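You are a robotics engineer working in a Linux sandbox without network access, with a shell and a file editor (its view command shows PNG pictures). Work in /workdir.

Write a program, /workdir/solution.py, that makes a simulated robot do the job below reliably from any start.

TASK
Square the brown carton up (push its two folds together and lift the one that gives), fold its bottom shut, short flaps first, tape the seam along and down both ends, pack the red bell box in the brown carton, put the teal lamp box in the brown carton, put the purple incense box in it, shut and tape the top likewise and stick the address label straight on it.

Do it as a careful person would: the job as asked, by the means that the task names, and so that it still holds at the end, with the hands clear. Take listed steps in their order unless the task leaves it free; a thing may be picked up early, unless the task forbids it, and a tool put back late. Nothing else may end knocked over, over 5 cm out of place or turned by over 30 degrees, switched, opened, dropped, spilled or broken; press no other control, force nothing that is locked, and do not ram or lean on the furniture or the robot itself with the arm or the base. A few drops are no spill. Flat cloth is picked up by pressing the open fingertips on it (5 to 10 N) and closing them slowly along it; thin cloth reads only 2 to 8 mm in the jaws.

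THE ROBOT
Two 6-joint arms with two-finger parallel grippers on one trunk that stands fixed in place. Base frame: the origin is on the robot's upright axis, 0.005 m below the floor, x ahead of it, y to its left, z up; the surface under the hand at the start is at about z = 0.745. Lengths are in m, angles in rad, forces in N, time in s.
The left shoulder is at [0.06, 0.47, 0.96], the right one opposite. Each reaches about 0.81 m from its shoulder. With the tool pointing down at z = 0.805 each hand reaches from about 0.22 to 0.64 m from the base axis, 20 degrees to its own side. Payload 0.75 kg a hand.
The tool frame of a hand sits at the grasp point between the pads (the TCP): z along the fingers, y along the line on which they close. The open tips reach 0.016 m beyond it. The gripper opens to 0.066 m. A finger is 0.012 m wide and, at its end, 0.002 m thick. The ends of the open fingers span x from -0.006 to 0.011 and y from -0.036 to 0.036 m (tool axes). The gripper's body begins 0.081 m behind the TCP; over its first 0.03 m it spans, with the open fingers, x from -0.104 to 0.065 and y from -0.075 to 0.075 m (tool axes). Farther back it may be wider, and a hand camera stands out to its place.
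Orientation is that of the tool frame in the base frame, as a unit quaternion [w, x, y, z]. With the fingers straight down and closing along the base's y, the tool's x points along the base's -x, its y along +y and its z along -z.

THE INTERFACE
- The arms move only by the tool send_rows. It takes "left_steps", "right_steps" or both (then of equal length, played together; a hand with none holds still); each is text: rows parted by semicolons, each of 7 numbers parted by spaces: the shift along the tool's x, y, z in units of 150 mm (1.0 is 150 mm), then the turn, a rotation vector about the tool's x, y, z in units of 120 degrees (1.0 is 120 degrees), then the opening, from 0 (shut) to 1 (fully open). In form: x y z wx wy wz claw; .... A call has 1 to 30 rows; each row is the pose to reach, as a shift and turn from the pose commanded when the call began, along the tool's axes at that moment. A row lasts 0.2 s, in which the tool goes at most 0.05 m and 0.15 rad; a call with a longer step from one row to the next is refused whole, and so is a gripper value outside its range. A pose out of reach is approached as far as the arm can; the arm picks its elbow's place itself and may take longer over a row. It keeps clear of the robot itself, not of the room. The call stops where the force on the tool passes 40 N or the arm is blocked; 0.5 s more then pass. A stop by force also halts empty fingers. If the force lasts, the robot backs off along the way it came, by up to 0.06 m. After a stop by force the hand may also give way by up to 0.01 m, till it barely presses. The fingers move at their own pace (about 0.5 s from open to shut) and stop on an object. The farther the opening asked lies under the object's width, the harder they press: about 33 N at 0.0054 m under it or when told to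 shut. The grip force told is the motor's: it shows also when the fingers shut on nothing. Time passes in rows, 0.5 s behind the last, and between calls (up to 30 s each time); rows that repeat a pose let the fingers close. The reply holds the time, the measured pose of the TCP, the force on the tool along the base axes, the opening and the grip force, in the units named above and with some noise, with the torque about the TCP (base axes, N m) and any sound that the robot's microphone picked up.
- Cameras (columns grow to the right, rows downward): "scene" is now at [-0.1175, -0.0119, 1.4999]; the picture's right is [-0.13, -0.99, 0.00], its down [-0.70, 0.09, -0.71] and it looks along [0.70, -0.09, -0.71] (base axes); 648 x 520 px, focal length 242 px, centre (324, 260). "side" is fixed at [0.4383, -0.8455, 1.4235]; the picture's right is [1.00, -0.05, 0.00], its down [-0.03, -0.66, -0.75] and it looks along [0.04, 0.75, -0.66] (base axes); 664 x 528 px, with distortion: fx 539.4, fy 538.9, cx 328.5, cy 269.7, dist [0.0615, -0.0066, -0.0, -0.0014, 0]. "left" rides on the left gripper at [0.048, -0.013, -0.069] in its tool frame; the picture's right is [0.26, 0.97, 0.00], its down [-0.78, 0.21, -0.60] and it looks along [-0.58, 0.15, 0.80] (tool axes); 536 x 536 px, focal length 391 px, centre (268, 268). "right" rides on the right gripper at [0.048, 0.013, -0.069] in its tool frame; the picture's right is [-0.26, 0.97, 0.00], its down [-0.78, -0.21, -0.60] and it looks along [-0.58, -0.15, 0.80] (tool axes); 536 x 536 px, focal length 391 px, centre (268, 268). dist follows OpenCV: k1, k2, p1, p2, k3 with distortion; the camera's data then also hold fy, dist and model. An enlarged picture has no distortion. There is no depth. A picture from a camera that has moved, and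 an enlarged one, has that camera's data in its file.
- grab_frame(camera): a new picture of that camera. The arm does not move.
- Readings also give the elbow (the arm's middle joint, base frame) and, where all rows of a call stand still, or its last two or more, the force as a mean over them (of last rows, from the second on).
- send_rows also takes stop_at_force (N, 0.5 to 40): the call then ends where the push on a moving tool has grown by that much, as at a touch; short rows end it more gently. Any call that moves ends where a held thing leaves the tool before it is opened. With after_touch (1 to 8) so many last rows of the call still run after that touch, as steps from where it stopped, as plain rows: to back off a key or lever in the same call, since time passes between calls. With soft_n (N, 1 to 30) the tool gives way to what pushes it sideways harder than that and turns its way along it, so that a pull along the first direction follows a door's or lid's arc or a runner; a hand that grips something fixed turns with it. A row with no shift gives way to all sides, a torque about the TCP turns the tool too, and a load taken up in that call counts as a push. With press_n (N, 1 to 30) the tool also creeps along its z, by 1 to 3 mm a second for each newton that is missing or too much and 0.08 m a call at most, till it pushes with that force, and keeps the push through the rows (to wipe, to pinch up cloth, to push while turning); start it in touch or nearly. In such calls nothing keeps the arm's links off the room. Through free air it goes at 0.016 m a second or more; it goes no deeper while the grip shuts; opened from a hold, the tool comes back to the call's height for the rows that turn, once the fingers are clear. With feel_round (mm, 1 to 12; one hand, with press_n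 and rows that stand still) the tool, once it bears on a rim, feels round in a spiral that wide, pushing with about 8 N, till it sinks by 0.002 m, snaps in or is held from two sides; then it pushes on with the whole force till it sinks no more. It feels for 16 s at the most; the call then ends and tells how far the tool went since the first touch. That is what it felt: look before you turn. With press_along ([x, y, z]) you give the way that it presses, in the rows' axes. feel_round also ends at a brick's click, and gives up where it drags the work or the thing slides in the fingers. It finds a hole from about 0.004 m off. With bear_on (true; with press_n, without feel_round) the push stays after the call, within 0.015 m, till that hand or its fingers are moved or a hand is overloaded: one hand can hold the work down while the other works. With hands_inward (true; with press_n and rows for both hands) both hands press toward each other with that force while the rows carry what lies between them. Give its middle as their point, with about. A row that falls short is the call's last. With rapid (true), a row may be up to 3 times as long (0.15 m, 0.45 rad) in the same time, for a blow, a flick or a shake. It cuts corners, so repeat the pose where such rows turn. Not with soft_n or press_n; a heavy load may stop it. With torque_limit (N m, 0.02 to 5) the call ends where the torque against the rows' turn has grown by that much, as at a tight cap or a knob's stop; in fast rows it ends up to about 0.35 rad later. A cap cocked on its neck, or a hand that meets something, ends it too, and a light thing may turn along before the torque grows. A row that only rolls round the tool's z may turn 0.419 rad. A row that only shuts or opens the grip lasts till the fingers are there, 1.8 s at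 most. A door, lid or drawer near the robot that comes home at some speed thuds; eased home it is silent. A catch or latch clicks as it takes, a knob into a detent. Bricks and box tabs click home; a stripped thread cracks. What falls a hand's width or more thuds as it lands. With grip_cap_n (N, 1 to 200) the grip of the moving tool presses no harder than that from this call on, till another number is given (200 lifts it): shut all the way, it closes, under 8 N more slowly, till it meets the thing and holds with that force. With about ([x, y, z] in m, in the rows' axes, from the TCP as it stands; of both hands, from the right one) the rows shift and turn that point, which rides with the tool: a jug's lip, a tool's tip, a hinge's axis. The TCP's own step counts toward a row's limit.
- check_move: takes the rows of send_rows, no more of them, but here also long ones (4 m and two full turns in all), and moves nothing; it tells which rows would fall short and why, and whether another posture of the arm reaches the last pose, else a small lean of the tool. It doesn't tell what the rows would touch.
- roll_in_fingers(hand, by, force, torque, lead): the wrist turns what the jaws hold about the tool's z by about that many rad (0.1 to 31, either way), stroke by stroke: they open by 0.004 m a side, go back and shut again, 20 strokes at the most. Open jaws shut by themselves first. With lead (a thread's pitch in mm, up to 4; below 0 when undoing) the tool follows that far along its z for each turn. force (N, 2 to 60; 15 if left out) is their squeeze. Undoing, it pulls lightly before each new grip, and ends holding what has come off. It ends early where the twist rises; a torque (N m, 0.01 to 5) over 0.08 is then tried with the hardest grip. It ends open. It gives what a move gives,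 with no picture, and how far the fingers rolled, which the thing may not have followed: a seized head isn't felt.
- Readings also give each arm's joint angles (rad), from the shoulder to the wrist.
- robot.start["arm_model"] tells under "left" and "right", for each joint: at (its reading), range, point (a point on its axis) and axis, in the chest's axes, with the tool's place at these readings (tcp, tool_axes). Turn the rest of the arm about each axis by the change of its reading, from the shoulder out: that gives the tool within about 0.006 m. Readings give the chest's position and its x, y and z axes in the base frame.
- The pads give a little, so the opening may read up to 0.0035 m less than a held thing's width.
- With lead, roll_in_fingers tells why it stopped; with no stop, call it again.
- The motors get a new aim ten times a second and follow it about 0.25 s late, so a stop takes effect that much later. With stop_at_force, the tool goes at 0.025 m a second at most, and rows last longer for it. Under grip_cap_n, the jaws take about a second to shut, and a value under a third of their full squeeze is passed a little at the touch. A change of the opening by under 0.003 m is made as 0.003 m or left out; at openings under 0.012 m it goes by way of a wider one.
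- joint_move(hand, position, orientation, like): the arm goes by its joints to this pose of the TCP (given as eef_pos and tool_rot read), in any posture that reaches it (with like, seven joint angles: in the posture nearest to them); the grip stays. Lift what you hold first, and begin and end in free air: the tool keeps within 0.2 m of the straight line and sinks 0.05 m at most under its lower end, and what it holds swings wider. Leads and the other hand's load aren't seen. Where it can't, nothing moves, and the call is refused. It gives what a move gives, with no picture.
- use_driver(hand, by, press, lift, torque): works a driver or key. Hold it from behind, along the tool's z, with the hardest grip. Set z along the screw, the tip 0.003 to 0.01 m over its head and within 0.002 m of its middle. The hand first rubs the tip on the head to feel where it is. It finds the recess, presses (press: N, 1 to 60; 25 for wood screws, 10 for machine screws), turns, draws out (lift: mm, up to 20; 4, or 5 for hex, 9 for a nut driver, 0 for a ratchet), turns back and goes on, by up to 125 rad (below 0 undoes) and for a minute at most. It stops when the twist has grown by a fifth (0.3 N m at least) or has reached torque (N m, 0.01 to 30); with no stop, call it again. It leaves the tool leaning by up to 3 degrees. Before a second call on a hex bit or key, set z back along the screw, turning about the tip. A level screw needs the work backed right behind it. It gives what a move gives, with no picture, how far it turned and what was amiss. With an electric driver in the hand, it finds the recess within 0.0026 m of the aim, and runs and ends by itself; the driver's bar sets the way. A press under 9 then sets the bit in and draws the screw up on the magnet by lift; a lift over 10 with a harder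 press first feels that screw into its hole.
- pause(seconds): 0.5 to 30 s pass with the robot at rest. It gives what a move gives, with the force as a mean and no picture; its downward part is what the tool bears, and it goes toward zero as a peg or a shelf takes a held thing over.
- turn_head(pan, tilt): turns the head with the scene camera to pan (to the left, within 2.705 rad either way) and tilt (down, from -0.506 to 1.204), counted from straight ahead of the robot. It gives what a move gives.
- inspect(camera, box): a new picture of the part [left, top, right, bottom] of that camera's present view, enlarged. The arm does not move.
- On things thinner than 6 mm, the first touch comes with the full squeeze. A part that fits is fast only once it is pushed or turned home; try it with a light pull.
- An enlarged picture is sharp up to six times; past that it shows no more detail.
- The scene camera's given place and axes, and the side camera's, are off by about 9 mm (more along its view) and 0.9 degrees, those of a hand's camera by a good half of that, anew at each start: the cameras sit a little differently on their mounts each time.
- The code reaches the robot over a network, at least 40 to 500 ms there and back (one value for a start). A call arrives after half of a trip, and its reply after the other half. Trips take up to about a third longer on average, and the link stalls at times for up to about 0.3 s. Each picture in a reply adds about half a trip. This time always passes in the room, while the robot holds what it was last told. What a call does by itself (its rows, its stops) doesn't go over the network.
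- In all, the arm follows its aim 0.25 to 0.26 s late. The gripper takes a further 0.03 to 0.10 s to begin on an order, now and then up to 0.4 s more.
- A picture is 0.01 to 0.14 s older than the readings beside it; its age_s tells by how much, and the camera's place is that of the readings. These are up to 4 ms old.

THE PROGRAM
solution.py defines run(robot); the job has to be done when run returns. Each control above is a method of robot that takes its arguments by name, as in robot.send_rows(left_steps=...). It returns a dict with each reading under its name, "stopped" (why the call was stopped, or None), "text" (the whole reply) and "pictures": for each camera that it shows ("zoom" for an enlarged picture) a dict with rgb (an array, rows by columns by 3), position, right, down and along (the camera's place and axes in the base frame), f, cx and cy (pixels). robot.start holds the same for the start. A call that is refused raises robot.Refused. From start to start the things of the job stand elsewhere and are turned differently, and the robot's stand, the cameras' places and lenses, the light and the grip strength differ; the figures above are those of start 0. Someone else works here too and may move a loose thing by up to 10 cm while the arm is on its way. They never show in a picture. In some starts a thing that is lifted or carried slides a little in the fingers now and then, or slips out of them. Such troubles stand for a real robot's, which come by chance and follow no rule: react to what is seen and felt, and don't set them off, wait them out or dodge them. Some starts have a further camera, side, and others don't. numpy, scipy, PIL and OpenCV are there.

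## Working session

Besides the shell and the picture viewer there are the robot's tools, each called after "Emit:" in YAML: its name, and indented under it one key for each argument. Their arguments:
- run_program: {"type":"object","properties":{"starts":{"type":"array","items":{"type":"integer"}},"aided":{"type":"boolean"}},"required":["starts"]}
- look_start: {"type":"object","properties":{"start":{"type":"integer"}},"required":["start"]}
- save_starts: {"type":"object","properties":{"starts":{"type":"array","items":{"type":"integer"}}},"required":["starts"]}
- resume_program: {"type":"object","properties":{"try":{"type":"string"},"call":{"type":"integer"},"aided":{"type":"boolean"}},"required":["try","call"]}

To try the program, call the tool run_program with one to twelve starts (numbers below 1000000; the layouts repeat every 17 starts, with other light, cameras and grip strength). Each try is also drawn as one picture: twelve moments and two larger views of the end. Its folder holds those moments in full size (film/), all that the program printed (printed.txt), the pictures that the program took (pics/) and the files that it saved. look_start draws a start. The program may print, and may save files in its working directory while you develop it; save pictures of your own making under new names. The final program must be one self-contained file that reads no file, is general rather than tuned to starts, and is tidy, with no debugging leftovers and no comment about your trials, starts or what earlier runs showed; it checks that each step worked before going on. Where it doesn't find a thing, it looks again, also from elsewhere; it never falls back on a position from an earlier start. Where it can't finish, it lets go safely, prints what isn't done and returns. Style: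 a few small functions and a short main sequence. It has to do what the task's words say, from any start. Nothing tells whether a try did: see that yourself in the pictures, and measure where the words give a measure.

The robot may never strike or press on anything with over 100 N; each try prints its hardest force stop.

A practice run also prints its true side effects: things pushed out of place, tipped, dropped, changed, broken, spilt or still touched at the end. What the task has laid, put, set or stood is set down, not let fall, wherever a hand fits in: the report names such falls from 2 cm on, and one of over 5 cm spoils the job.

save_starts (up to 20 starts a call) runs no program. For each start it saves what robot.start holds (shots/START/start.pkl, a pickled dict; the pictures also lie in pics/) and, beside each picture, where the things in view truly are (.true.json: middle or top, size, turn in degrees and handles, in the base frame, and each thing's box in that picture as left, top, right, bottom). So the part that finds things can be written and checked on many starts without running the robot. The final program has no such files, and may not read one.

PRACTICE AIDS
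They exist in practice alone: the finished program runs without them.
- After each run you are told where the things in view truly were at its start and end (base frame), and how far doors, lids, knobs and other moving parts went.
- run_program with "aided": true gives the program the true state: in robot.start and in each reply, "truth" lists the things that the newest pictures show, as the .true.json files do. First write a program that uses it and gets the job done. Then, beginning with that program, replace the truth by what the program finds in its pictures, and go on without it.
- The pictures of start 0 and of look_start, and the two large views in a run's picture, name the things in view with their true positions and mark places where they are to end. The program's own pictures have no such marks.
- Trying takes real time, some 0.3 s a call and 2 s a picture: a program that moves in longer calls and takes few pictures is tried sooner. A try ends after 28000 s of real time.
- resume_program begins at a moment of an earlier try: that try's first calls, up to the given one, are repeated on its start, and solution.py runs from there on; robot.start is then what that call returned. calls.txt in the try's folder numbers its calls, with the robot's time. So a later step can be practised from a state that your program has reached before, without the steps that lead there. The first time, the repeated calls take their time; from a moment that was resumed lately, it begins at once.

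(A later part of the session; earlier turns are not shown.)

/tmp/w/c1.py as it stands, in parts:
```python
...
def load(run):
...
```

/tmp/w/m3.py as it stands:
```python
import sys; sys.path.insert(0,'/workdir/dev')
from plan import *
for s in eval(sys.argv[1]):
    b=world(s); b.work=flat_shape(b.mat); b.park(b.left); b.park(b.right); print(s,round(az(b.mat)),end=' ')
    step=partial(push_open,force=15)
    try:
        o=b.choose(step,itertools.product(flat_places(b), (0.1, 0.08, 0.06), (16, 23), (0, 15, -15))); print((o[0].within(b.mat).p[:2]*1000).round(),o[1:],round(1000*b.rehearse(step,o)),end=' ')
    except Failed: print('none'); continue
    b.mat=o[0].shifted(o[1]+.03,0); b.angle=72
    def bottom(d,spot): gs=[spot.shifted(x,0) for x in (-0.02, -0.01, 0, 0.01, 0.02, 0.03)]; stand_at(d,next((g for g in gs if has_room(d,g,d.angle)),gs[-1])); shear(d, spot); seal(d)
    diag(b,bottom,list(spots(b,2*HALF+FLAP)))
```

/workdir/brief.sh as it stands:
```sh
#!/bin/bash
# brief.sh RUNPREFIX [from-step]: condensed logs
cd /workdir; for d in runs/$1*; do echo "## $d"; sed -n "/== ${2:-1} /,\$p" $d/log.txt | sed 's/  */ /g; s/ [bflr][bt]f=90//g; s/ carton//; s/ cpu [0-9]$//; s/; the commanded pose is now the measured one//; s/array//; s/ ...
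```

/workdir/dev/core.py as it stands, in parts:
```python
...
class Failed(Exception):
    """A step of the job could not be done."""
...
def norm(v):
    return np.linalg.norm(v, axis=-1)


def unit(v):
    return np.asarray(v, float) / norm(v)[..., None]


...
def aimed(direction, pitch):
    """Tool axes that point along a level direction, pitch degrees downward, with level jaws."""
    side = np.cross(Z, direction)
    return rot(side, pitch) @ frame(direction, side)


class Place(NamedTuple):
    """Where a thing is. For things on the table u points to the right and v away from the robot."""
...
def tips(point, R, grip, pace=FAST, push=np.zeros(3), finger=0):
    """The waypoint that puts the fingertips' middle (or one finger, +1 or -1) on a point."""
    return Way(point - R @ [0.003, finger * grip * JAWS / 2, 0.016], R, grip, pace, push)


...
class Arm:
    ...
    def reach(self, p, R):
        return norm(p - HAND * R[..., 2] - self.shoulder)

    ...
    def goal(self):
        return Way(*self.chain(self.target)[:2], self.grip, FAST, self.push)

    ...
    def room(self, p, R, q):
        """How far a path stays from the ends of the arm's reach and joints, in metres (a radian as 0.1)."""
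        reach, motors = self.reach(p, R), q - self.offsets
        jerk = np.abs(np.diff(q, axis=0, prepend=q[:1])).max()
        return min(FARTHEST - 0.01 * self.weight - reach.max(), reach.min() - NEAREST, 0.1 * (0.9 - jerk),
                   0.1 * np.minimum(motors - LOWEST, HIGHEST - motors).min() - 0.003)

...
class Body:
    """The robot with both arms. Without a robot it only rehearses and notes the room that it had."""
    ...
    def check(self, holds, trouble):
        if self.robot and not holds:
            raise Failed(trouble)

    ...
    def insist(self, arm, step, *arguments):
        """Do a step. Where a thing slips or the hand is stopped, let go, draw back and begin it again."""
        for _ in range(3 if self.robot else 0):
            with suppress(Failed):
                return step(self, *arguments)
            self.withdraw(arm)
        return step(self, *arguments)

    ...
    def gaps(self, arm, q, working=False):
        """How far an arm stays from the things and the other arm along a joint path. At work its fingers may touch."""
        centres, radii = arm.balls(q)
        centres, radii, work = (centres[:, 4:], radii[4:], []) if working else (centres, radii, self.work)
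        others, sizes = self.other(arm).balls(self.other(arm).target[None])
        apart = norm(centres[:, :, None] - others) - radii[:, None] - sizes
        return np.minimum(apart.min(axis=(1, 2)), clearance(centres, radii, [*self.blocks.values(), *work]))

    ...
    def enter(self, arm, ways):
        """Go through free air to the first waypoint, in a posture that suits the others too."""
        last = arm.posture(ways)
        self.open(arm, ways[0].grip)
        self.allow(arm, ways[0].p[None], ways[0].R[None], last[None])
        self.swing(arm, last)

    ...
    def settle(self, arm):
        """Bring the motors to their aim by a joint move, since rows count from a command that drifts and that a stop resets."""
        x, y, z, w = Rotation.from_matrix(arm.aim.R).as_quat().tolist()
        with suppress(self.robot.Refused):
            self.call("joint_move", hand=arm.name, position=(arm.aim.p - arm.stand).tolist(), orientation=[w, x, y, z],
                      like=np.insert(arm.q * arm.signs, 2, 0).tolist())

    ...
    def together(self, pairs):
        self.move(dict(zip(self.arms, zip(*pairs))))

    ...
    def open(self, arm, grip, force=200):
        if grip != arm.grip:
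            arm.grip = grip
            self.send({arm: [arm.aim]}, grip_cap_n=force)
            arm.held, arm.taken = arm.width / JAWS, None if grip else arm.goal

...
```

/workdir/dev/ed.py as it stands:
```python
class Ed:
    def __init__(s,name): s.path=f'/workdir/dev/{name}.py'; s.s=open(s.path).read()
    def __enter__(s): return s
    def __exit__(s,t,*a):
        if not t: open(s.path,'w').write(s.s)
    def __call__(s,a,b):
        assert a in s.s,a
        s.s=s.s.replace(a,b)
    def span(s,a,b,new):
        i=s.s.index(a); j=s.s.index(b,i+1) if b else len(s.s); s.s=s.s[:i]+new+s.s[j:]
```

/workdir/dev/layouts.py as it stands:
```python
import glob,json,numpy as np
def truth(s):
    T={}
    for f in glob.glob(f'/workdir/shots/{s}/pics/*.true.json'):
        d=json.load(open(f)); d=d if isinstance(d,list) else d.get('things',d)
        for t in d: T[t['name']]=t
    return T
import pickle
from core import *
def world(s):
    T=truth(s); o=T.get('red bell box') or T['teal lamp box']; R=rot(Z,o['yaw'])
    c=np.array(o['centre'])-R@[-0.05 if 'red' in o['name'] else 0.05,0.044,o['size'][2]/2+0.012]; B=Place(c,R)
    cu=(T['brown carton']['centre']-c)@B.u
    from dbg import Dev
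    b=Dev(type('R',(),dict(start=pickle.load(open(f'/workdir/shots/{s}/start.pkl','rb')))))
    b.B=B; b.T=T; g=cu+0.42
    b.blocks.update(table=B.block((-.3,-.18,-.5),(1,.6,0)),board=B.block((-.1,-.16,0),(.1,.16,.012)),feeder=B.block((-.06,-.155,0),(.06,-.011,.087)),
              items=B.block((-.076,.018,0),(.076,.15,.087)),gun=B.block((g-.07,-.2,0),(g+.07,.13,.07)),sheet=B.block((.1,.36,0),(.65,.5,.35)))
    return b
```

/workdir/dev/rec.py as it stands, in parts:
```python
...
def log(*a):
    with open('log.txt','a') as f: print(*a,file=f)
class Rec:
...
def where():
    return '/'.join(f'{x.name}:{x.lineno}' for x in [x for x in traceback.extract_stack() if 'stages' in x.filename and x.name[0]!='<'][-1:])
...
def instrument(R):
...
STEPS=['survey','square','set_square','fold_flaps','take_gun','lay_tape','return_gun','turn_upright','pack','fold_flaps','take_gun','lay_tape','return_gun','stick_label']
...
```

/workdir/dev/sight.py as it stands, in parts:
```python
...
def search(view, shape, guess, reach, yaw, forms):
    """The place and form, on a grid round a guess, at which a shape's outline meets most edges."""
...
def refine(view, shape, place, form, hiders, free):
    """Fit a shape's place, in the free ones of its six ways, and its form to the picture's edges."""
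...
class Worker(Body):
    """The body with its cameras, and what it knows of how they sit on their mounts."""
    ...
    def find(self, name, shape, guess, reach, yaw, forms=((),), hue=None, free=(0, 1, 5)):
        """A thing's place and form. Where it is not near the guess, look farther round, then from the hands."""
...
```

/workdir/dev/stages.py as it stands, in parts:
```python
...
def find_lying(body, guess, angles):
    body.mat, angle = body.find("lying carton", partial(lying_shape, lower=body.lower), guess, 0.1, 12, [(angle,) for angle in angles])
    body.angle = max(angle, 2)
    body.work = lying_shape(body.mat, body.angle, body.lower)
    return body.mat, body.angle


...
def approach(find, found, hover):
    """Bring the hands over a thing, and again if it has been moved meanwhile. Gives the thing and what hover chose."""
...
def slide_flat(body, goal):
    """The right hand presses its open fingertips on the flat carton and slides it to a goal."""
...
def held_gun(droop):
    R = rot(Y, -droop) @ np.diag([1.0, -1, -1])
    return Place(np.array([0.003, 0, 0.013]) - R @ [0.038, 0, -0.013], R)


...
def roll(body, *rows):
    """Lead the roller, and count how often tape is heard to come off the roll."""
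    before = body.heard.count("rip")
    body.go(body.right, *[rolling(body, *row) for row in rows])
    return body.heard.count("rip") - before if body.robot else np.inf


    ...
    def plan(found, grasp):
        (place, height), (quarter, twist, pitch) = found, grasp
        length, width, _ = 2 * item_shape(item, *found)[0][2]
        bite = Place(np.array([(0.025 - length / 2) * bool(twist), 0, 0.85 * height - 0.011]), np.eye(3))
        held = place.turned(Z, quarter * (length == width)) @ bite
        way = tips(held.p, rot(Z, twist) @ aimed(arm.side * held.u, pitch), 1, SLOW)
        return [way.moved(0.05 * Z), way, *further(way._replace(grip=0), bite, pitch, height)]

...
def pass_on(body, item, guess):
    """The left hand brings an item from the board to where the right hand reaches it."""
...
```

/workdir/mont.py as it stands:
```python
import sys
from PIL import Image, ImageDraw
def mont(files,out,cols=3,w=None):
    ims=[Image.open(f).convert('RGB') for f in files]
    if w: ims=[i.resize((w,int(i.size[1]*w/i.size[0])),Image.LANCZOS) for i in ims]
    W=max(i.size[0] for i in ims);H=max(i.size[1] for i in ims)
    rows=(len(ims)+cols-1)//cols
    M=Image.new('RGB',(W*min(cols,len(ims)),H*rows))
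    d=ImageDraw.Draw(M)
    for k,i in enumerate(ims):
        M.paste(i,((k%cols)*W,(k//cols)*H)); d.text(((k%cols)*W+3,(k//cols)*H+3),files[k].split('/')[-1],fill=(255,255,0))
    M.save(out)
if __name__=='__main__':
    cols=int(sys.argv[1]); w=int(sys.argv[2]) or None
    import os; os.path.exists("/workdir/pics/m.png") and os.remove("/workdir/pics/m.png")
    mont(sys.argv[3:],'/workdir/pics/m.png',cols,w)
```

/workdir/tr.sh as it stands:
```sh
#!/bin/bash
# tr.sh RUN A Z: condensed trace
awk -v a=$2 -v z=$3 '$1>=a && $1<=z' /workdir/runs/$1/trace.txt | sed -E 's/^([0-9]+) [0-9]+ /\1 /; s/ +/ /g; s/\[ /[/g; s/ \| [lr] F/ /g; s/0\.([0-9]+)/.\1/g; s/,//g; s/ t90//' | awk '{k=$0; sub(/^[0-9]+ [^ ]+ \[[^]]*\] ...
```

```bash
cd /workdir; cat dev/diag.py; cat dev/plan.py | head -40
```

```text
import sys,time,traceback,collections; sys.path.insert(0,'/workdir/dev')
from dbg import *
from layouts import *
REC={}
def allow(s,arm,p,R,q):
    f=[x for x in traceback.extract_stack(limit=8) if 'stages' in x.filename][-1]; tag=f'{f.name}:{f.lineno}{arm.name[0]}'
    r=norm(p-HAND*R[...,2]-arm.shoulder); m=q-arm.offsets; j=np.minimum(m-LOWEST,HIGHEST-m).min(0)
    d={'far':FARTHEST-r.max(),'near':r.min()-NEAREST,f'q{j.argmin()}':0.1*j.min()-0.003,'jerk':0.1*(0.9-np.abs(np.diff(q,axis=0,prepend=q[:1])).max())}
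    bl=arm.balls(q)
    for n,b in s.blocks.items(): d[n]=clearance(*bl,[b]).min()
    o=s.other(arm); c,rr=o.balls(o.target[None])
    d['arm']=(norm(bl[0][:,:,None]-c[0])-bl[1][:,None]-rr).min()
    for k,v in d.items():
        if v<0.03: REC[tag+' '+k]=min(REC.get(tag+' '+k,1),v)
def diag(b,job,cands,top=4):
    Dev.allow=allow; out=[]
    for tag,c in cands:
        REC.clear(); b.rehearse(job,c); r=sorted((round(1000*v),k) for k,v in REC.items()) or [(30,'')]; out.append((r[0][0],tag,r))
    out.sort(reverse=True); print('  ',job.__name__,'feasible',sum(o[0]>0 for o in out))
    for o in out[:top]: print('     ',o[1],'; '.join(f'{k} {v}' for v,k in o[2][:4] if v<max(8,o[0]+1)))
def spots(B,h,yaws=(10,20,30,40,50),dus=(0,.03,.06,.09),dvs=(-0.03,0,.03,.06)):
    for yaw in yaws:
        c,sn=np.cos(np.radians(yaw)),np.sin(np.radians(yaw))
        for du in dus:
            for dv in dvs: yield (yaw,du,dv),B.shifted(0.11+.125*c+.09*abs(sn)+du,-0.18+.125*abs(sn)+.09*c+dv,h,yaw)
"""Offline rehearsal on the 17 layouts (practice only)."""
import sys,time,traceback,json,glob; sys.path.insert(0,'/workdir/dev')
from rec import *
def truth(s):
    T={}
    for f in glob.glob(f'/workdir/shots/{s}/pics/*.true.json'):
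        d=json.load(open(f)); d=d if isinstance(d,list) else d.get('things',d)
        for t in d: T[t['name']]=t
    return T
def world(s):
    T=truth(s); o=T.get('red bell box') or T['teal lamp box']; R=rot(Z,o['yaw'])
    B=Place(np.array(o['centre'])-R@[-0.05 if 'red' in o['name'] else 0.05,0.044,o['size'][2]/2+0.012],R)
    b=Worker.__new__(Worker); Body.__init__(b,type('R',(),dict(start=pickle.load(open(f'/workdir/shots/{s}/start.pkl','rb'))))); b.robot=None
    c=T['brown carton']; b.mat=Place(np.r_[c['centre'][:2],B.p[2]],rot(Z,c['yaw'])); b.board=B; b.lower=OPEN; b.angle=2; g=T.get('red tape gun')
    b.gun=Place(np.ravel(g['handles']),rot(Z,g['yaw'])) if g else B.shifted(b.mat.within(B).p[0]+.445,-.12,.041,90)
    b.blocks.update(table=B.block((-0.5, -0.2, -0.5), (1, 0.6, -0.011)), board=board_shape(B)[0],feeder=B.block((-0.06, -0.155, 0), (0.06, -0.011, 0.087)),beyond=B.block((0.1, 0.36, 0), (0.7, 0.6, 0.35)),**gun_blocks(b.gun))
    for it,c in zip(ITEMS,[(-.05,.044),(.05,.044),(0,.129)]): b.blocks[it],=item_shape(it,B.shifted(*c,BOARD),it.size[2])
    b.seen=bool(g); return b
def saved(run,k):
    _,n,st=pickle.load(open(glob.glob(f'/workdir/runs/{run}/state_{k}_*')[0],'rb')); b=Worker.__new__(Worker); b.angle=2; b.__dict__.update(st); b.robot=None; b.blocks.update(gun_blocks(b.gun) if 'gun' in b.blocks else {}); return b
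REC={}
def allow(s,arm,p,R,q):
    tag=where()+arm.name[0]
    r=norm(p-HAND*R[...,2]-arm.shoulder); m=q-arm.offsets; j=np.minimum(m-LOWEST,HIGHEST-m).min(0)
    d={'far':FARTHEST-.01*arm.weight-r.max(),'near':r.min()-NEAREST,f'q{j.argmin()}':0.1*j.min()-0.003,'jerk':0.1*(0.9-np.abs(np.diff(q,axis=0,prepend=q[:1])).max())}
    bl=arm.balls(q)
    for n,b in s.blocks.items(): d[n if type(n) is str else n.name[:4]]=clearance(bl[0][:,4:],bl[1][4:],[b]).min()
    o=s.other(arm); c,rr=o.balls(o.target[None])
    d['arm']=(norm(bl[0][:,4:,None]-c[0])-bl[1][4:,None]-rr).min()
    for k,v in d.items():
        if v<0.03: s.rec={**s.rec,tag+' '+k:min(s.rec.get(tag+' '+k,1),v)}
    s.room=min(s.room,min(d.values()))
def choose(self,step,options):
    best,widest=None,-9
    for o in options:
        room=self.rehearse(step,o)
        if room>widest: best,widest=o,room
        if widest>.012: break
    return best
def where():
```

```bash
cd /workdir && python3 - <<'E'
import sys; sys.path.insert(0,'dev')
from ed import Ed
with Ed('rec') as e:
    e('''    stages.roll=roll
''','''    stages.roll=roll
    al=Body.allow
    def allow(b,arm,p,Rr,q):
        if b.robot and arm.room(p,Rr,q)<0.0:
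            r=arm.reach(p,Rr); m=q-arm.offsets; j=np.minimum(m-LOWEST,HIGHEST-m).min(0)
            d={'far':FARTHEST-.01*arm.weight-r.max(),'near':r.min()-NEAREST,f'q{j.argmin()}':0.1*j.min()-0.003,'jerk':0.1*(0.9-np.abs(np.diff(q,axis=0,prepend=q[:1])).max())}
            log('   TIGHT',where(),arm.name,*[f'{k} {1000*v:.0f}' for k,v in d.items() if v<0])
        al(b,arm,p,Rr,q)
    Body.allow=allow
''')
E
cat > /tmp/w/why.py <<'E'
import sys,os; sys.path.insert(0,'/workdir/dev')
from rec import *
RUN,K=sys.argv[1],int(sys.argv[2]); d='/tmp/w/why'; os.system(f'rm -rf {d}; mkdir -p {d}'); os.chdir(d)
class Exact(Tape):
    def __getattr__(s,name):
        if name.startswith('_'): raise AttributeError(name)
        def f(**k):
            if s.all[s.i+1][0]!=name and name=='joint_move': raise KeyError('refused')
            s.i+=1; assert s.all[s.i][0]==name,(s.i,name,s.all[s.i][0]); return s.all[s.i][2]
        return f
_,n,st=pickle.load(open(glob.glob(f'/workdir/runs/{RUN}/state_{K}_*')[0],'rb')); T=Exact(RUN); T.i=n-min(int(f.split('_')[-2]) for f in glob.glob(f'/workdir/runs/{RUN}/state_*'))*(T.start['time_s']>1)
R=Rec(T,n); instrument(R); b=Worker.__new__(Worker); b.__dict__.update(st); b.robot=R
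try: getattr(stages,STEPS[K])(b)
except Exception as e: log('FAILED',repr(e))
os.system('grep "TIGHT\\|FAILED" log.txt')
if len(sys.argv)>3: exec(sys.argv[3])
E
export OMP_NUM_THREADS=1; python3 /tmp/w/why.py 096_start35 5 "print(b.right.target,b.right.offsets,b.right.gun.p,b.right.gun.u)"; python3 /tmp/w/why.py 096_start39 13 "print(b.left.target,b.left.offsets)";  python3 /tmp/w/why.py 096_start45 8;  ./brief.sh 096_start45 8 150;  ./brief.sh 096_start39 7 150 | grep -v "rips\|box"
```

```text
   TIGHT roll:417 right far -23
FAILED Failed('the right hand cannot reach its work')
[ 1.0235  0.0147  2.151   0.9049 -1.0954 -0.5843] [-0.0017 -0.0047  0.0028  0.0336 -0.0277  0.0518] [-0.0332  0.      0.0047] [ 0.9797  0.     -0.2003]
   TIGHT dab_label:610 left jerk -16
FAILED Failed('the left hand cannot reach its work')
[-1.1254  0.5221  1.7136  0.6377  0.0416  0.9127] [0.0053 0.0072 0.0017 0.0284 0.0028 0.0097]
FAILED Failed('the teal lamp box is not in the hand')
## runs/096_start45
== 8 pack call 344 t=1066
[345] red bell [0.88] m[0 0] 0 0.075 err[-1 1] 0 
 chose <lambda> [0, 0, 60] room 19
[350] red bell [0.83] m[0 0] 0 0.075 err[-1 1] 0 
[360] red bell [0.94] m[-4 -3] 1 0.075 err[-2 0] 1 
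 chose <lambda> [0, 0, 66] room 59
[363] red bell [0.83] m[0 0] 0 0.075 err[-2 0] 1 
[372] standing [0.88] m[-1 3] -1 91.8 err[-1 0 3] 0 90
[373] teal lamp [0.99] m[0 0] -0 0.06 err[-1 1] 0 
 chose <lambda> [90, 0, 60] room 5
[376] teal lamp [0.65] m[-69 -13] 3 0.06 err[4 1] 4 
 chose <lambda> [90, 0, 60] room 0
[379] teal lamp [0.72] m[-7 42] 19 0.06 err[46 0] 23 
 chose <lambda> [0, 0, 60] room 13
[383] teal lamp [0.55, 0.53] m[-12 -43] 48 0.06 err[2 4] -20 
 chose <lambda> [0, 28, 60] room 0
[386] teal lamp [0.76] m[-1 -3] 14 0.06 err[-1 2] -6 
[390] teal lamp [1.0] m[-69 -18] 0 0.06 err[-1 1] 1 
 chose <lambda> [0, 0, 42] room 0
[393] teal lamp [0.64] m[-1 4] 3 0.06 err[3 1] 4 
[400] teal lamp [1.0] m[-69 -18] 0 0.06 err[-1 1] 1 
 chose <lambda> [0, 0, 42] room 0
[404] teal lamp [0.63] m[-1 4] 2 0.06 err[2 1] 3 
[411] teal lamp [1.0] m[-69 -18] 0 0.06 err[-1 1] 1 
 chose <lambda> [0, 0, 42] room 0
[416] teal lamp [0.59, 0.91] m[0 0] 0 0.06 err[-1 1] 1 
FAILED Failed('the teal lamp is not in the hand') check:288 < pick:533 < pass_on:544 < insist:328 < pack:579 [0.51, -0.198, 0.798] y-61.0 t90 lw=88
## runs/096_start39
== 7 turn_upright call 263 t=796
[264] order board [0.81] m[0 0] 0 
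[265] red bell [0.95] m[-50 -36] 0 0.075 err[0 0] -0 
[266] teal lamp [0.97] m[50 -36] 0 0.06 err[0 0] -0 
[267] purple incense [1.0] m[0 49] -0 0.036 err[0 1] -0 
 chose work_at (([0.27, -0.04]), 26, 'az', -60) room 4 cpu 32
 chose turn_by (([0.32, 0. ]), 10, 'az', -76) room 8
[279] lying [0.83] m[3 -6] 1 91.9 err[2 -6] 0 180
 chose stand_up [0, 14] room 31
[291] standing [0.84] m[3 1] -0 91.9 err[1 0 0] -0 90
== 8 pack call 292 t=918
[293] red bell [0.98] m[0 0] 0 0.075 err[0 0] -0 
 chose <lambda> [0, 0, 60] room 23
[297] red bell [0.93] m[0 0] 0 0.075 err[0 0] -0 
[306] red bell [0.99] m[-2 -2] 0 0.075 err[0 0] 1 
 chose <lambda> [0, 0, 66] room 47
[309] red bell [0.99] m[0 0] 0 0.075 err[0 0] 1 
[319] standing [0.82] m[-1 1] -0 91.7 err[0 0 0] 0 90
[320] teal lamp [0.99] m[0 0] -0 0.06 err[0 0] -0 
 chose <lambda> [90, 0, 60] room 5
[323] teal lamp [0.93] m[0 0] 0 0.06 err[1 0] -0 
[332] teal lamp [0.99] m[-2 -1] -1 0.06 err[0 0] -1 
 chose <lambda> [0, 0, 66] room 45
[336] teal lamp [0.96] m[0 0] -0 0.06 err[0 1] -1 
[346] standing [0.8] m[1 1] -0 92.1 err[2 0 0] 0 90
[347] purple incense [0.99] m[0 0] 0 0.036 err[0 1] -0 
 chose <lambda> [0, 0, 60] room 13
[350] purple incense [0.97] m[0 0] -0 0.036 err[0 1] -0 
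[359] purple incense [0.92] m[-4 -1] -0 0.036 err[0 1] -0 
 chose <lambda> [0, 0, 66] room 40
[363] purple incense [0.85] m[0 0] 0 0.036 err[0 1] 0 
[372] standing [0.87] m[-1 1] -0 91.8 err[1 0 0] -0 90
[379] standing [0.82] m[1 3] -2 91.3 err[1 -1 0] 1 90
== 9 fold_flaps call 380 t=1153
[399] standing [0.82] m[-1 0] -0 91.8 err[-1 1 0] 0 90 ltf=100 lw=88 rtf=92
 chose <lambda> 34 room 17
[425] standing [0.75] m[1 2] 0 91.9 err[0 0 0] 0 90 lw=88 rtf=92
== 10 take_gun call 426 t=1286
 chose <lambda> 0 room 20
[432] tape gun [0.6, 0.59] m[6 -10] 2 err[3 -4] 2 
 chose <lambda> 0 room 21
[435] tape gun [0.93] m[-1 5] -2 err[0 0] -0 
== 11 lay_tape call 451 t=1336
[454] tape gun in the hand [0.65] m[4 6] -2 err[-1 1 0] -2 
[455] standing [0.75] m[0 0] -0 91.8 err[0 0 0] 0 90 lw=88 rtf=92
 chose tape_left_end [6, -0.07, 35, 30] room 6
[483] roll:417: heard: snap
== 12 return_gun call 484 t=1435
 chose lower_gun 0 room 39
[491] tape gun [0.89] m[6 -8] 1 err[0 0] 0 
[492] standing [0.62] m[-1 0] -0 90.8 err[1 0 0] 0 90 rtf=92
== 13 stick_label call 493 t=1458
[494] address label [1.0] m[0 1] -0 err[1 0] -0 
FAILED Failed('the left hand cannot reach its work') allow:402 < follow:430 < move:417 < go:420 < dab_label:610 < stick_label:621 [0.459, -0.058, 0.79
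```

```bash
cd /workdir && for f in runs/0{8[0-9],9[0-6]}_*/log.txt; do r=$(grep "gun in the hand \[" $f | sed -E 's/.*moved\[ *(-?[0-9]+) +(-?[0-9]+)\] (-?[0-9]+).*/\3(\1,\2)/' | tr '\n' ' '); [ -n "$r" ] && echo -n "${f:5:3}_${f:14:2}: $r| "; done; echo; ./brief.sh 096_start45 5 150 | sed -n 1,42p
```

```text
081_3/: -0(0,0) -5(16,2) -5(16,0) -0(0,0) | 082_3/: -0(0,0) | 083_3/: 1(6,0) | 085_0/: -3(15,4) -5(16,6) 0(1,0) -5(15,6) -0(0,0) -5(15,7) 1(0,-1) -5(17,6) -0(0,1) -6(17,5) | 087_27: -8(0,5) 1(0,-1) -5(10,2) | 092_35: -2(4,3) -6(5,7) -1(10,2) -7(7,6) -4(7,3) | 092_45: -9(8,8) | 094_35: -5(11,6) -3(5,0) -7(7,7) -1(2,1) -0(2,1) -3(7,2) -4(5,7) -6(5,7) -5(9,4) | 094_36: 7(0,-1) -9(5,8) | 094_40: -4(8,5) -9(4,4) | 094_45: -8(6,4) | 096_35: -7(6,7) | 096_39: -7(7,10) -2(4,6) | 096_40: -4(5,4) -7(7,8) | 096_45: 1(-5,-13) 2(4,-2) | 096_46: -4(5,2) -8(5,5) | 
## runs/096_start45
== 5 lay_tape call 223 t=697
[226] tape gun in the hand [0.64] m[-5 -13] 1 err[-4 0 6] 13 
[227] standing [0.86] m[2 0] -0 87.9 err[-1 0 4] -0 90 lw=88 rbf=91
[230] rips 1 fk 133,-1,-42 -70 true 128,-1,-52 -69 dh -7,2,-6 F8,-4,-14
[231] rips 2 fk 131,-1,-6 -71 true 126,-1,-19 -69 dh -7,2,-5 F9,-2,-18
[235] rips 6 fk -4,0,19 -10 true -7,2,11 -11 dh 1,5,-9 F-1,-10,8
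[241] rips 6 fk -145,-1,9 54 true -139,2,4 54 dh 7,6,-4 F-1,-17,-3
 chose tape_left_end [0, -0.07, 35, 38] room 14
[246] rips 0 fk -144,-4,7 66 true -137,-2,3 66 dh 7,6,-3 F-4,-7,4
[247] rips 0 fk -144,-5,7 66 true -138,-3,2 65 dh 7,6,-3 F-3,26,-4
[248] rips 0 fk -142,-6,8 66 true -137,-2,3 65 dh 7,6,-2 F-4,27,-3
[249] rips 0 fk -142,-6,9 66 true -137,-3,2 64 dh 7,6,-2 F-4,29,-2
[250] rips 0 fk -140,-6,10 66 true -136,-4,4 65 dh 7,6,-2 F-4,28,-1
[251] rips 0 fk -139,-6,11 66 true -135,-5,4 65 dh 7,7,-2 F-4,30,0
[252] rips 0 fk -137,-7,14 67 true -135,-5,2 64 dh 8,6,-1 F-5,27,-2
[253] rips 0 fk -132,-8,16 69 true -133,-5,2 65 dh 7,6,0 F-4,25,-2
[254] rips 0 fk -131,-7,19 70 true -131,-6,3 66 dh 7,6,0 F-7,28,-1
[255] rips 0 fk -129,-8,21 71 true -131,-6,4 66 dh 7,6,1 F-6,28,-1
[256] rips 0 fk -121,-7,22 73 true -124,-4,3 68 dh 8,6,2 F-6,21,-3
[257] rips 0 fk -119,-7,22 74 true -121,-5,4 69 dh 7,6,2 F-6,28,-3
[258] rips 0 fk -118,-7,23 74 true -119,-5,5 69 dh 8,6,1 F-5,29,-1
[259] rips 0 fk -116,-8,23 75 true -118,-7,4 69 dh 7,6,2 F-6,28,-2
[260] rips 0 fk -113,-8,24 75 true -115,-8,5 70 dh 7,6,1 F-7,28,-2
[261] rips 0 fk -140,-1,-23 70 true -132,-5,-22 71 dh 6,6,-2 F-1,-16,-2
[266] roll:417: heard: snap
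[271] tape gun in the hand [0.68] m[4 -2] 2 err[-4 0 5] 33 
[272] standing [0.73] m[12 11] 10 88.0 err[-2 0 4] 0 90 rbf=91
[278] rips 1 fk 134,1,-39 -70 true 135,2,-46 -69 dh 0,1,-4 F12,-6,-13
[279] rips 2 fk 132,0,-8 -70 true 133,-1,-18 -69 dh 0,2,-4 F12,-7,-16
[281] rips 1 fk 108,-1,30 -9 true 116,1,24 -7 dh 0,3,-4 F0,-2,-15
[283] rips 5 fk -3,0,14 -10 true -1,2,11 -10 dh 2,4,-4 F-5,-8,5
[290] rips 6 fk -145,-1,9 54 true -143,3,8 54 dh 2,4,-1 F-2,-15,-3
 chose tape_left_end [0, -0.07, 35, 38] room 14
[295] rips 0 fk -138,-2,-7 65 true -138,1,-10 65 dh 2,4,0 F-3,1,0
[296] rips 1 fk -137,-3,-9 66 true -136,1,-12 65 dh 2,4,0 F-2,20,-10
[297] rips 2 fk -136,-2,-38 66 true -137,-1,-44 64 dh 3,4,1 F-2,7,1
[298] rips 0 fk -139,0,-37 65 true -140,0,-42 64 dh 3,5,0 F0,-15,0
[302] roll:417: heard: snap
== 6 return_gun call 304 t=922
 chose lower_gun 12 room 11
[308] lower_gun:489: stopped in row 24 (right hand): the force on the tool passed its limit at 40 N (the readings are from after the stop)
```

```bash
cd /workdir && ./tr.sh 096_start45 384 418 120; python3 mont.py 3 460 runs/096_start45/p/{373,376,379,386,393,416}.png
```

```text
384 hover:526 [12 -12 -3] w66 [0 1 -8] w59 [.51 -.198 .798] y-61.0 fbf=90 lbf=90 lw=88
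388 pack:579 [10 -3 5] w66 [0 1 -8] w59 [.51 -.198 .798] y-61.0 bbf=90 fbf=90 lw=88
391 hover:526 [-17 4 1] w66 [1 1 -7] w59 [.51 -.198 .798] y-61.0 fbf=90 lbf=90 lw=88
395 pick:532 [2 0 16] w0 [0 2 -8] w59 [.51 -.198 .798] y-61.0 fbf=90 lbf=90 lw=88
396 pack:579 [2 0 16] w13 [0 0 -7] w59 [.51 -.198 .798] y-61.0 fbf=90 lbf=90 lw=88
398 pack:579 [11 -2 7] w13 [0 0 -8] w59 [.51 -.198 .798] y-61.0 bbf=90 fbf=90 lw=88
401 hover:526 [1 0 1] w66 [0 1 -8] w59 [.51 -.198 .798] y-61.0 bbf=90 fbf=90 lw=88
402 hover:526 [-17 6 2] w66 [1 0 -7] w59 [.51 -.198 .798] y-61.0 fbf=90 lbf=90 lw=88
406 pick:532 [1 1 16] w0 [0 0 -7] w59 [.51 -.198 .798] y-61.0 fbf=90 lbf=90 lw=88
407 pack:579 [2 0 15] w13 [1 0 -7] w59 [.51 -.198 .798] y-61.0 fbf=90 lbf=90 lw=88
409 pack:579 [10 -2 8] w13 [0 1 -8] w59 [.51 -.198 .798] y-61.0 bbf=90 fbf=90 lw=88
412 hover:526 [1 -1 1] w66 [0 0 -8] w59 [.51 -.198 .798] y-61.0 bbf=90 fbf=90 lw=88
413 hover:526 [-17 5 2] w66 [-1 -1 -7] w59 [.51 -.198 .798] y-61.0 fbf=90 lbf=90 lw=88
418 pick:532 [1 0 17] w0 [0 0 -8] w59 [.51 -.198 .798] y-61.0 fbf=90 lbf=90 lw=88
```

View /workdir/pics/m.png

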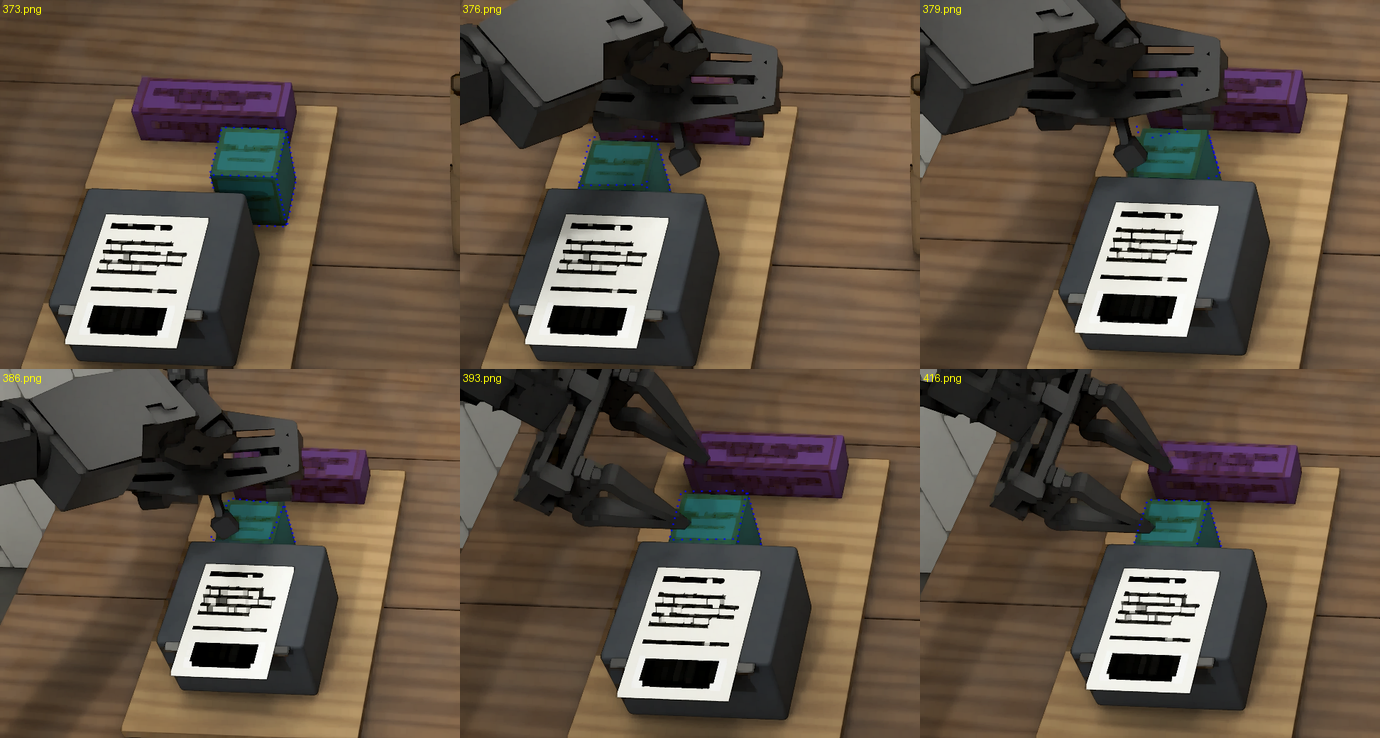

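```bash
cd /workdir && awk '$1>=89 && $1<=176' runs/096_start40/trace.txt | grep -c . ; ./brief.sh 096_start40 1 150 | sed -n 2,32p | grep -v stopped; ./tr.sh 096_start40 96 119; ./tr.sh 096_start45 92 100
```

```text
77
== 1 square call 89 t=309
 chose push_open [0.1, 16, 0] room 3
[93] lying [0.89] m[-1 4] -1 2.1 err[-1 0] 0 0
[99] lying [0.88] m[0 0] 0 2.1 err[-1 0] 0 0
[110] lying [0.69] m[-23 11] 3 3.4 err[1 1] 0 1 
 chose push_open [0.1, 16, 15] room 5
[118] lying [0.73] m[39 5] 0 3.2 err[0 0] 0 1
[125] lying [0.77] m[27 8] -0 3.3 err[1 0] 0 1
[139] lying [0.84] m[-83 3] 0 2.1 err[0 1] -1 0 
 chose push_open [0.1, 16, 15] room 4
[143] lying [0.88] m[-6 12] -3 2.0 err[0 0] 0 0
[147] lying [0.89] m[3 12] -3 2.0 err[0 1] 0 0
[151] lying [0.89] m[-7 11] -5 2.0 err[0 0] -0 0
[158] lying [0.87] m[0 0] 0 2.1 err[0 0] -0 0
[175] lying [0.83] m[48 5] 0 70.9 err[0 1] 0 0 lw=71
== 2 set_square call 176 t=552
 chose work_at (([0.3 , -0.07]), 25, 'az', -72) room 14
[177] lying [0.82] m[0 0] 0 70.9 err[0 1] 0 0 lw=71
 chose stand_up [0, -15] room 24
[190] standing [0.71] m[7 -1] -0 72.2 err[-1 0 -1] -0 90 
[209] standing [0.79] m[1 -1] 0 90.0 err[0 1 -1] 1 90 lw=90
== 3 fold_flaps call 210 t=663
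[233] standing [0.76] m[1 1] -1 88.1 err[1 0 -1] -0 90 lbf=105 lw=88 rbf=99
 chose <lambda> 40 room 14
[259] standing [0.79] m[2 4] -1 88.0 err[-1 1 -1] -0 90 lw=88 rbf=91
96 hover:117 [4 -1 2] w66 [12 2 -6] w46 [.439 -.126 .743] y-95.0 t0 lw=2
100 push_open:128 [-5 8 5] w66 [-9 0 29] w44 [.439 -.126 .743] y-95.0 t0 lw=2
101 lead:122 [13 -5 -3] w66 [-3 -17 -9] w46 [.443 -.118 .752] y-96.0 t1 lw=2
102 lead:122 [5 7 -1] w66 [9 -10 -7] w46 [.443 -.131 .757] y-96.0 t3 lw=2
103 lead:122 [-13 30 11] w66 [6 -8 -8] w46 [.445 -.144 .762] y-97.0 t6 lw=2
104 lead:122 [-9 13 7] w66 [2 0 -8] w46 [.444 -.175 .75] y-92.0 t0 lw=2
105 square:154 [-1 0 -7] w66 [-1 1 -7] w46 [.444 -.175 .745] y-92.0 t1 lw=2
108 square:156 [11 -3 5] w66 [1 0 -6] w46 [.444 -.175 .745] y-92.0 t1 
111 slide_flat:93 [11 -3 5] w66 [3 0 -3] w66 [.444 -.175 .745] y-92.0 t1 
112 slide_flat:93 [12 -4 6] w66 [3 0 5] w66 [.444 -.175 .745] y-92.0 t1 lw=2
114 slide_flat:94 [2 1 0] w66 [1 1 4] w66 [.446 -.174 .745] y-91.0 t1 lw=2
116 slide_flat:94 [1 0 0] w66 [3 0 4] w66 [.45 -.168 .745] y-91.0 t1 lw=2
117 slide_flat:94 [1 0 -1] w66 [0 1 -8] w66 [.45 -.166 .745] y-92.0 t1 lw=2
92 [3 -1 2] w66 [-3 0 -5] w66 [.415 -.123 .747] y-114.0 t0 
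93 slide_flat:93 [3 -1 2] w66 [3 1 6] w66 [.415 -.123 .747] y-114.0 t0 lw=2
95 slide_flat:94 [1 0 0] w66 [3 1 2] w66 [.415 -.122 .752] y-113.0 t2 lw=2
97 slide_flat:94 [6 -1 5] w66 [-20 -4 29] w64 [.415 -.122 .752] y-112.0 t2 lw=2
98 slide_flat:94 [6 -1 7] w66 [-3 -2 -8] w66 [.416 -.14 .747] y-104.0 t0 lw=2
100 hover:117 [5 -2 5] w66 [2 0 -6] w46 [.416 -.14 .747] y-104.0 t0 lw=2
```

```bash
cd /workdir
python3 - <<'E'
import sys; sys.path.insert(0,'dev')
from ed import Ed
with Ed('core') as e:
    e('''        reach, motors = self.reach(p, R), q - self.offsets
        jerk = np.abs(np.diff(q, axis=0, prepend=q[:1])).max()
''','''        reach, motors = self.reach(p, R), q - self.offsets
        jerk = smooth * np.abs(np.diff(q, axis=0, prepend=q[:1])).max()
''')
    e('def room(self, p, R, q):','def room(self, p, R, q, smooth=True):')
    e('''        room = arm.room(p, R, q)
        if not self.robot:
            gap = self.gaps(arm, q, working=True).min()
            self.room = room = min(self.room, room, max(gap, gap / 4))
        if room < -0.003:
            raise Failed(f"the {arm.name} hand cannot reach its work")
''','''        self.check(arm.room(p, R, q, smooth=False) > -0.012, f"the {arm.name} hand cannot reach its work")
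        if not self.robot:
            gap = self.gaps(arm, q, working=True).min()
            self.room = min(self.room, arm.room(p, R, q), max(gap, gap / 4))
            if self.room < -0.003:
                raise Failed("there is no room")
''')
with Ed('sight') as e:
    e('''        return refine(view, shape, *search(view, shape, guess, reach, yaw, forms), hiders, free)
''','''        fit = refine(view, shape, *search(view, shape, guess, reach, yaw, forms), hiders, free)
        if len(free) == 3 and fit[1] < 0.85:
            with suppress(Failed):
                unmoved = refine(view, shape, guess, forms[0], hiders, free)
                fit = unmoved if unmoved[1] > max(0.55, fit[1] - 0.12) else fit
        return fit
''')
with Ed('stages') as e:
    e.span('def slide_flat','def at_folds','''def slide_flat(body, goal):
    """Both hands press their open fingertips on the flat carton and slide it to a goal."""
    def pressing(mat, height, force, pull=0):
        return [tips(mat.at(u, 0, top + height), aimed(arm.side * mat.u, pitch), 1, SLOW,
                     pull * unit(goal.at(u, 0) - body.mat.at(u, 0, 0.003)) - force * Z)
                for arm, u, top, pitch in [(body.left, -0.09, 0.006, 68), (body.right, 0.19, 0.011, 85)]]

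    for _ in range(3):
        if norm(goal.p - body.mat.p) > 0.005 or norm(goal.u - body.mat.u) > 0.03:
            ways = [pressing(body.mat, 0.05, 0), pressing(body.mat, 0, 6), pressing(goal, 0, 6, 3), pressing(goal, 0.05, 0)]
            body.enter_both(ways)
            body.together(ways)
            find_lying(body, goal, [2, body.angle])
    body.check(norm(goal.at(0.29, 0) - body.mat.at(0.29, 0)) < 0.02, "the flat carton does not slide")


''')
    e('(0, 0.122)','(0, 0.127)')
    e('''    for arm, ways in zip(body.arms, zip(*there)):
        body.enter(arm, list(ways))
''','''    body.enter_both(there)
''')
    e('''    for arm, own in zip(body.arms, zip(*ways)):
        body.enter(arm, list(own))
''','''    body.enter_both(ways)
''')
    e('held_gun(-19)','held_gun(-14)')
    e('''    body.enter(body.left, [above, press])
    body.go(body.left, press)
''','''    roll(body, (-END, 0.024, 0, SLOW), (-WALL, 0.026, 35, STEADY, (0, 0), tilt), (-WALL - 0.008, 0.008, 56, STEADY, (0, 0), tilt))
    body.enter(body.left, [above, press])
    body.go(body.left, press)
''')
    e('''0.0025, (0, -9)), (-END, 0.024, 0, SLOW), (-WALL, 0.026, 35, STEADY),
                (-WALL - 0.008, 0.008, 56, STEADY))''','''0.0025, (0, -9)))''')
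    e('0.17 * twist - depth,','0.17 * twist - depth - 0.15 * bite,')
    e('(0.006, 0.038)','(0.007, 0.036)')
    e('''(quarter turn, twist, pitch)''','''(rise, quarter turn, twist, pitch)''')
    e('(quarter, twist, pitch) = found, grasp','(rise, quarter, twist, pitch) = found, grasp')
    e('0.85 * height - 0.011]','0.85 * height - 0.011 + rise]')
    e('aimed(arm.side * held.u, pitch), 1, SLOW)','aimed(arm.side * held.u, pitch), min(1, (width + 0.014) / JAWS), SLOW)')
    e('''    ways = plan(*approach(find, find(guess), hover))
    body.go(arm, *ways[:2])
    body.open(arm, 0, 12)
    body.check(arm.width > 0.025, f"the {item.name} is not in the hand")
''','''    found, grasp = approach(find, find(guess), hover)
    ways = plan(found, grasp)
    body.go(arm, *ways[:2])
    body.open(arm, 0, 12)
    if body.robot and arm.width < 0.025:
        grasps.remove(grasp)
        raise Failed(f"the {item.name} is not in the hand")
''')
    e('def pass_on(body, item, guess):','def pass_on(body, item, guess, grasps):')
    e('list(itertools.product((0, 90), (0, 15, 28, 38), (60, 50, 42, 35))), further','grasps, further')
    e('[(0, 0, 66), (0, 0, 70), (0, 0, 62)]','[(0, 0, 0, pitch) for pitch in (66, 70, 62)]')
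    e('''        body.insist(body.left, pass_on, item, Place(middle - half[2] * Z, axes))''',
      '''        grasps = list(itertools.product((0, 0.007), (0, 90), (0, 15, 28, 38), (60, 68, 50, 42, 35)))
        body.insist(body.left, pass_on, item, Place(middle - half[2] * Z, axes), grasps)''')
with Ed('core') as e:
    e('''    def park(self, arm):''','''    def enter_both(self, pairs):
        for arm, *ways in zip(self.arms, *pairs):
            self.enter(arm, ways)

    def park(self, arm):''')
E
cat dev/ed.py; sed -n 40,60p dev/plan.py; cat /tmp/w/m4.py
```

```text
class Ed:
    def __init__(s,name): s.path=f'/workdir/dev/{name}.py'; s.s=open(s.path).read()
    def __enter__(s): return s
    def __exit__(s,t,*a):
        if not t: open(s.path,'w').write(s.s)
    def __call__(s,a,b):
        assert a in s.s,a
        s.s=s.s.replace(a,b)
    def span(s,a,b,new):
        i=s.s.index(a); j=s.s.index(b,i+1) if b else len(s.s); s.s=s.s[:i]+new+s.s[j:]
def where():
    f=sys._getframe()
    while f and not('stages' in f.f_code.co_filename and f.f_code.co_name[0]!='<' and f.f_code.co_name not in('approach','pick')): f=f.f_back
    return f'{f.f_code.co_name}:{f.f_lineno}' if f else ''

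def diag(b,job,cands,top=1,name=None):
    t=time.time(); rooms=[]
    for c in cands:
        rooms.append(b.rehearse(job,c))
        if rooms[-1]>.012: break
    t=time.time()-t; old=Body.allow,Body.choose; Body.allow,Body.choose=allow,choose; out=[]; b.rec={}
    for c in [cands[i] for i in np.argsort(rooms)[::-1][:top]] if max(rooms)>-.003 else cands[:40]:
        P=c[0] if type(c) is tuple and isinstance(c[0],Place) else c
        tag=f'{P.within(b.board).p[:2].round(3)} az{az(P):.0f} {c[1:] if P is not c else ""}' if isinstance(P,Place) else str(c)
        ds=[]; b.rehearse(lambda d,c:(ds.append(d),job(d,c)),c); r=sorted((round(1000*v),k) for k,v in ds[0].rec.items()) or [(30,'')]; out.append((r[0][0],tag,r))
    out.sort(reverse=True); Body.allow,Body.choose=old
    for o in out[:top]: print('  ',name or job.__name__,f'{sum(r>0 for r in rooms)}/{len(rooms)} {t:.0f}s',o[1],'; '.join(f'{k} {v}' for v,k in o[2][:3] if v<max(6,o[0]+1)))
import sys; sys.path.insert(0,'/workdir/dev')
from plan import *
for s in eval(sys.argv[1]):
    b=world(s); print(s,end=''); b.park(b.left)
    def packing(d,c): d.top=c.shifted(ASIDE,0); d.spot=c; d.lower=SHUT; d.park(d.right); pack(d); seal(d); stick_label(d)
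    diag(b,packing,[c for c in spots(b,2*HALF+CARD/2) if has_room(b,c.shifted(ASIDE,0))])
```

```bash
cd /workdir && python3 - <<'E'
import sys; sys.path.insert(0,'dev')
from ed import Ed
with Ed('sight') as e:
    e('''                fit = unmoved if unmoved[1] > max(0.55, fit[1] - 0.12) else fit
''','''                doubt = 0.1 if norm(fit[0][0].p - guess.p) > 0.025 else 0
                fit = unmoved if unmoved[1] > max(0.55, fit[1] - doubt) else fit
''')
E
export OMP_NUM_THREADS=1; (python3 /tmp/w/m3.py "range(0,9)" > /tmp/w/a.txt 2>&1 &  python3 /tmp/w/m3.py "range(9,17)" > /tmp/w/b.txt 2>&1; wait); cat /tmp/w/a.txt /tmp/w/b.txt | sed 's/  */ /g' | cut -c1-220
```

```text
0 -82 [10. 0.] (0.1, 16, 0) 13 bottom 1/1 0s [ 0.27 -0.065] az-68 roll:418r arm 13
1 -95 [0. 0.] (0.1, 16, 0) 17 bottom 4/17 3s [ 0.32 -0.065] az-68 fold_long:301r q4 13; fold_long:302r q4 13; roll:418r arm 13
2 -85 [0. 0.] (0.1, 16, 15) 11 bottom 4/60 7s [ 0.27 -0.09] az-72 fold_long:301r q4 11; fold_long:302r q4 11; stand_up:179r near 11
3 -83 [0. 0.] (0.1, 16, 0) 13 bottom 7/30 5s [ 0.32 -0.065] az-72 roll:418r arm 13
4 -80 [0. 0.] (0.1, 16, 0) 16 bottom 3/4 1s [ 0.27 -0.065] az-72 roll:418r far 14
5 -79 [10. 0.] (0.1, 16, 0) 0 bottom 1/1 0s [ 0.27 -0.065] az-68 hover:376r q5 13; lift:366r q5 13; lift:368r q5 13
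6 -94 [20. -0.] (0.1, 16, 0) -1 bottom 4/13 3s [ 0.295 -0.065] az-72 roll:418r arm 13
7 -80 [20. -0.] (0.1, 16, 0) 0 bottom 5/18 3s [ 0.295 -0.09 ] az-68 fold_long:301r q4 13; fold_long:302r q4 13; roll:418r arm 13
8 -86 [10. 0.] (0.1, 16, 15) 5 bottom 2/4 1s [ 0.27 -0.065] az-72 roll:418r arm 13
9 -97 [0. 0.] (0.1, 16, 0) 13 bottom 4/27 4s [ 0.32 -0.065] az-72 fold_long:301r q4 12; fold_long:302r q4 12; shear:201l far 12
10 -69 [0. 0.] (0.1, 16, 0) 20 bottom 1/1 0s [ 0.27 -0.065] az-68 fold_long:301r q4 12; fold_long:302r q4 12
11 -114 none
12 -91 [0. 0.] (0.06, 23, 15) 13 bottom 23/48 10s [ 0.27 -0.065] az-72 stand_up:180r platform 11
13 -91 [0. 0.] (0.1, 16, 15) 3 bottom 1/1 0s [ 0.27 -0.065] az-68 roll:418r arm 13
14 -102 [0. 0.] (0.1, 16, 15) 3 bottom 2/4 1s [ 0.27 -0.065] az-72 roll:418r far 12
15 -88 [0. 0.] (0.1, 16, 15) 1 bottom 3/16 2s [ 0.27 -0.09] az-72 fold_long:301r q4 14; fold_long:302r q4 14
16 -94 [-0. 17.] (0.1, 16, 15) 9 bottom 17/37 7s [ 0.27 -0.04] az-64 stand_up:180r platform 5
```

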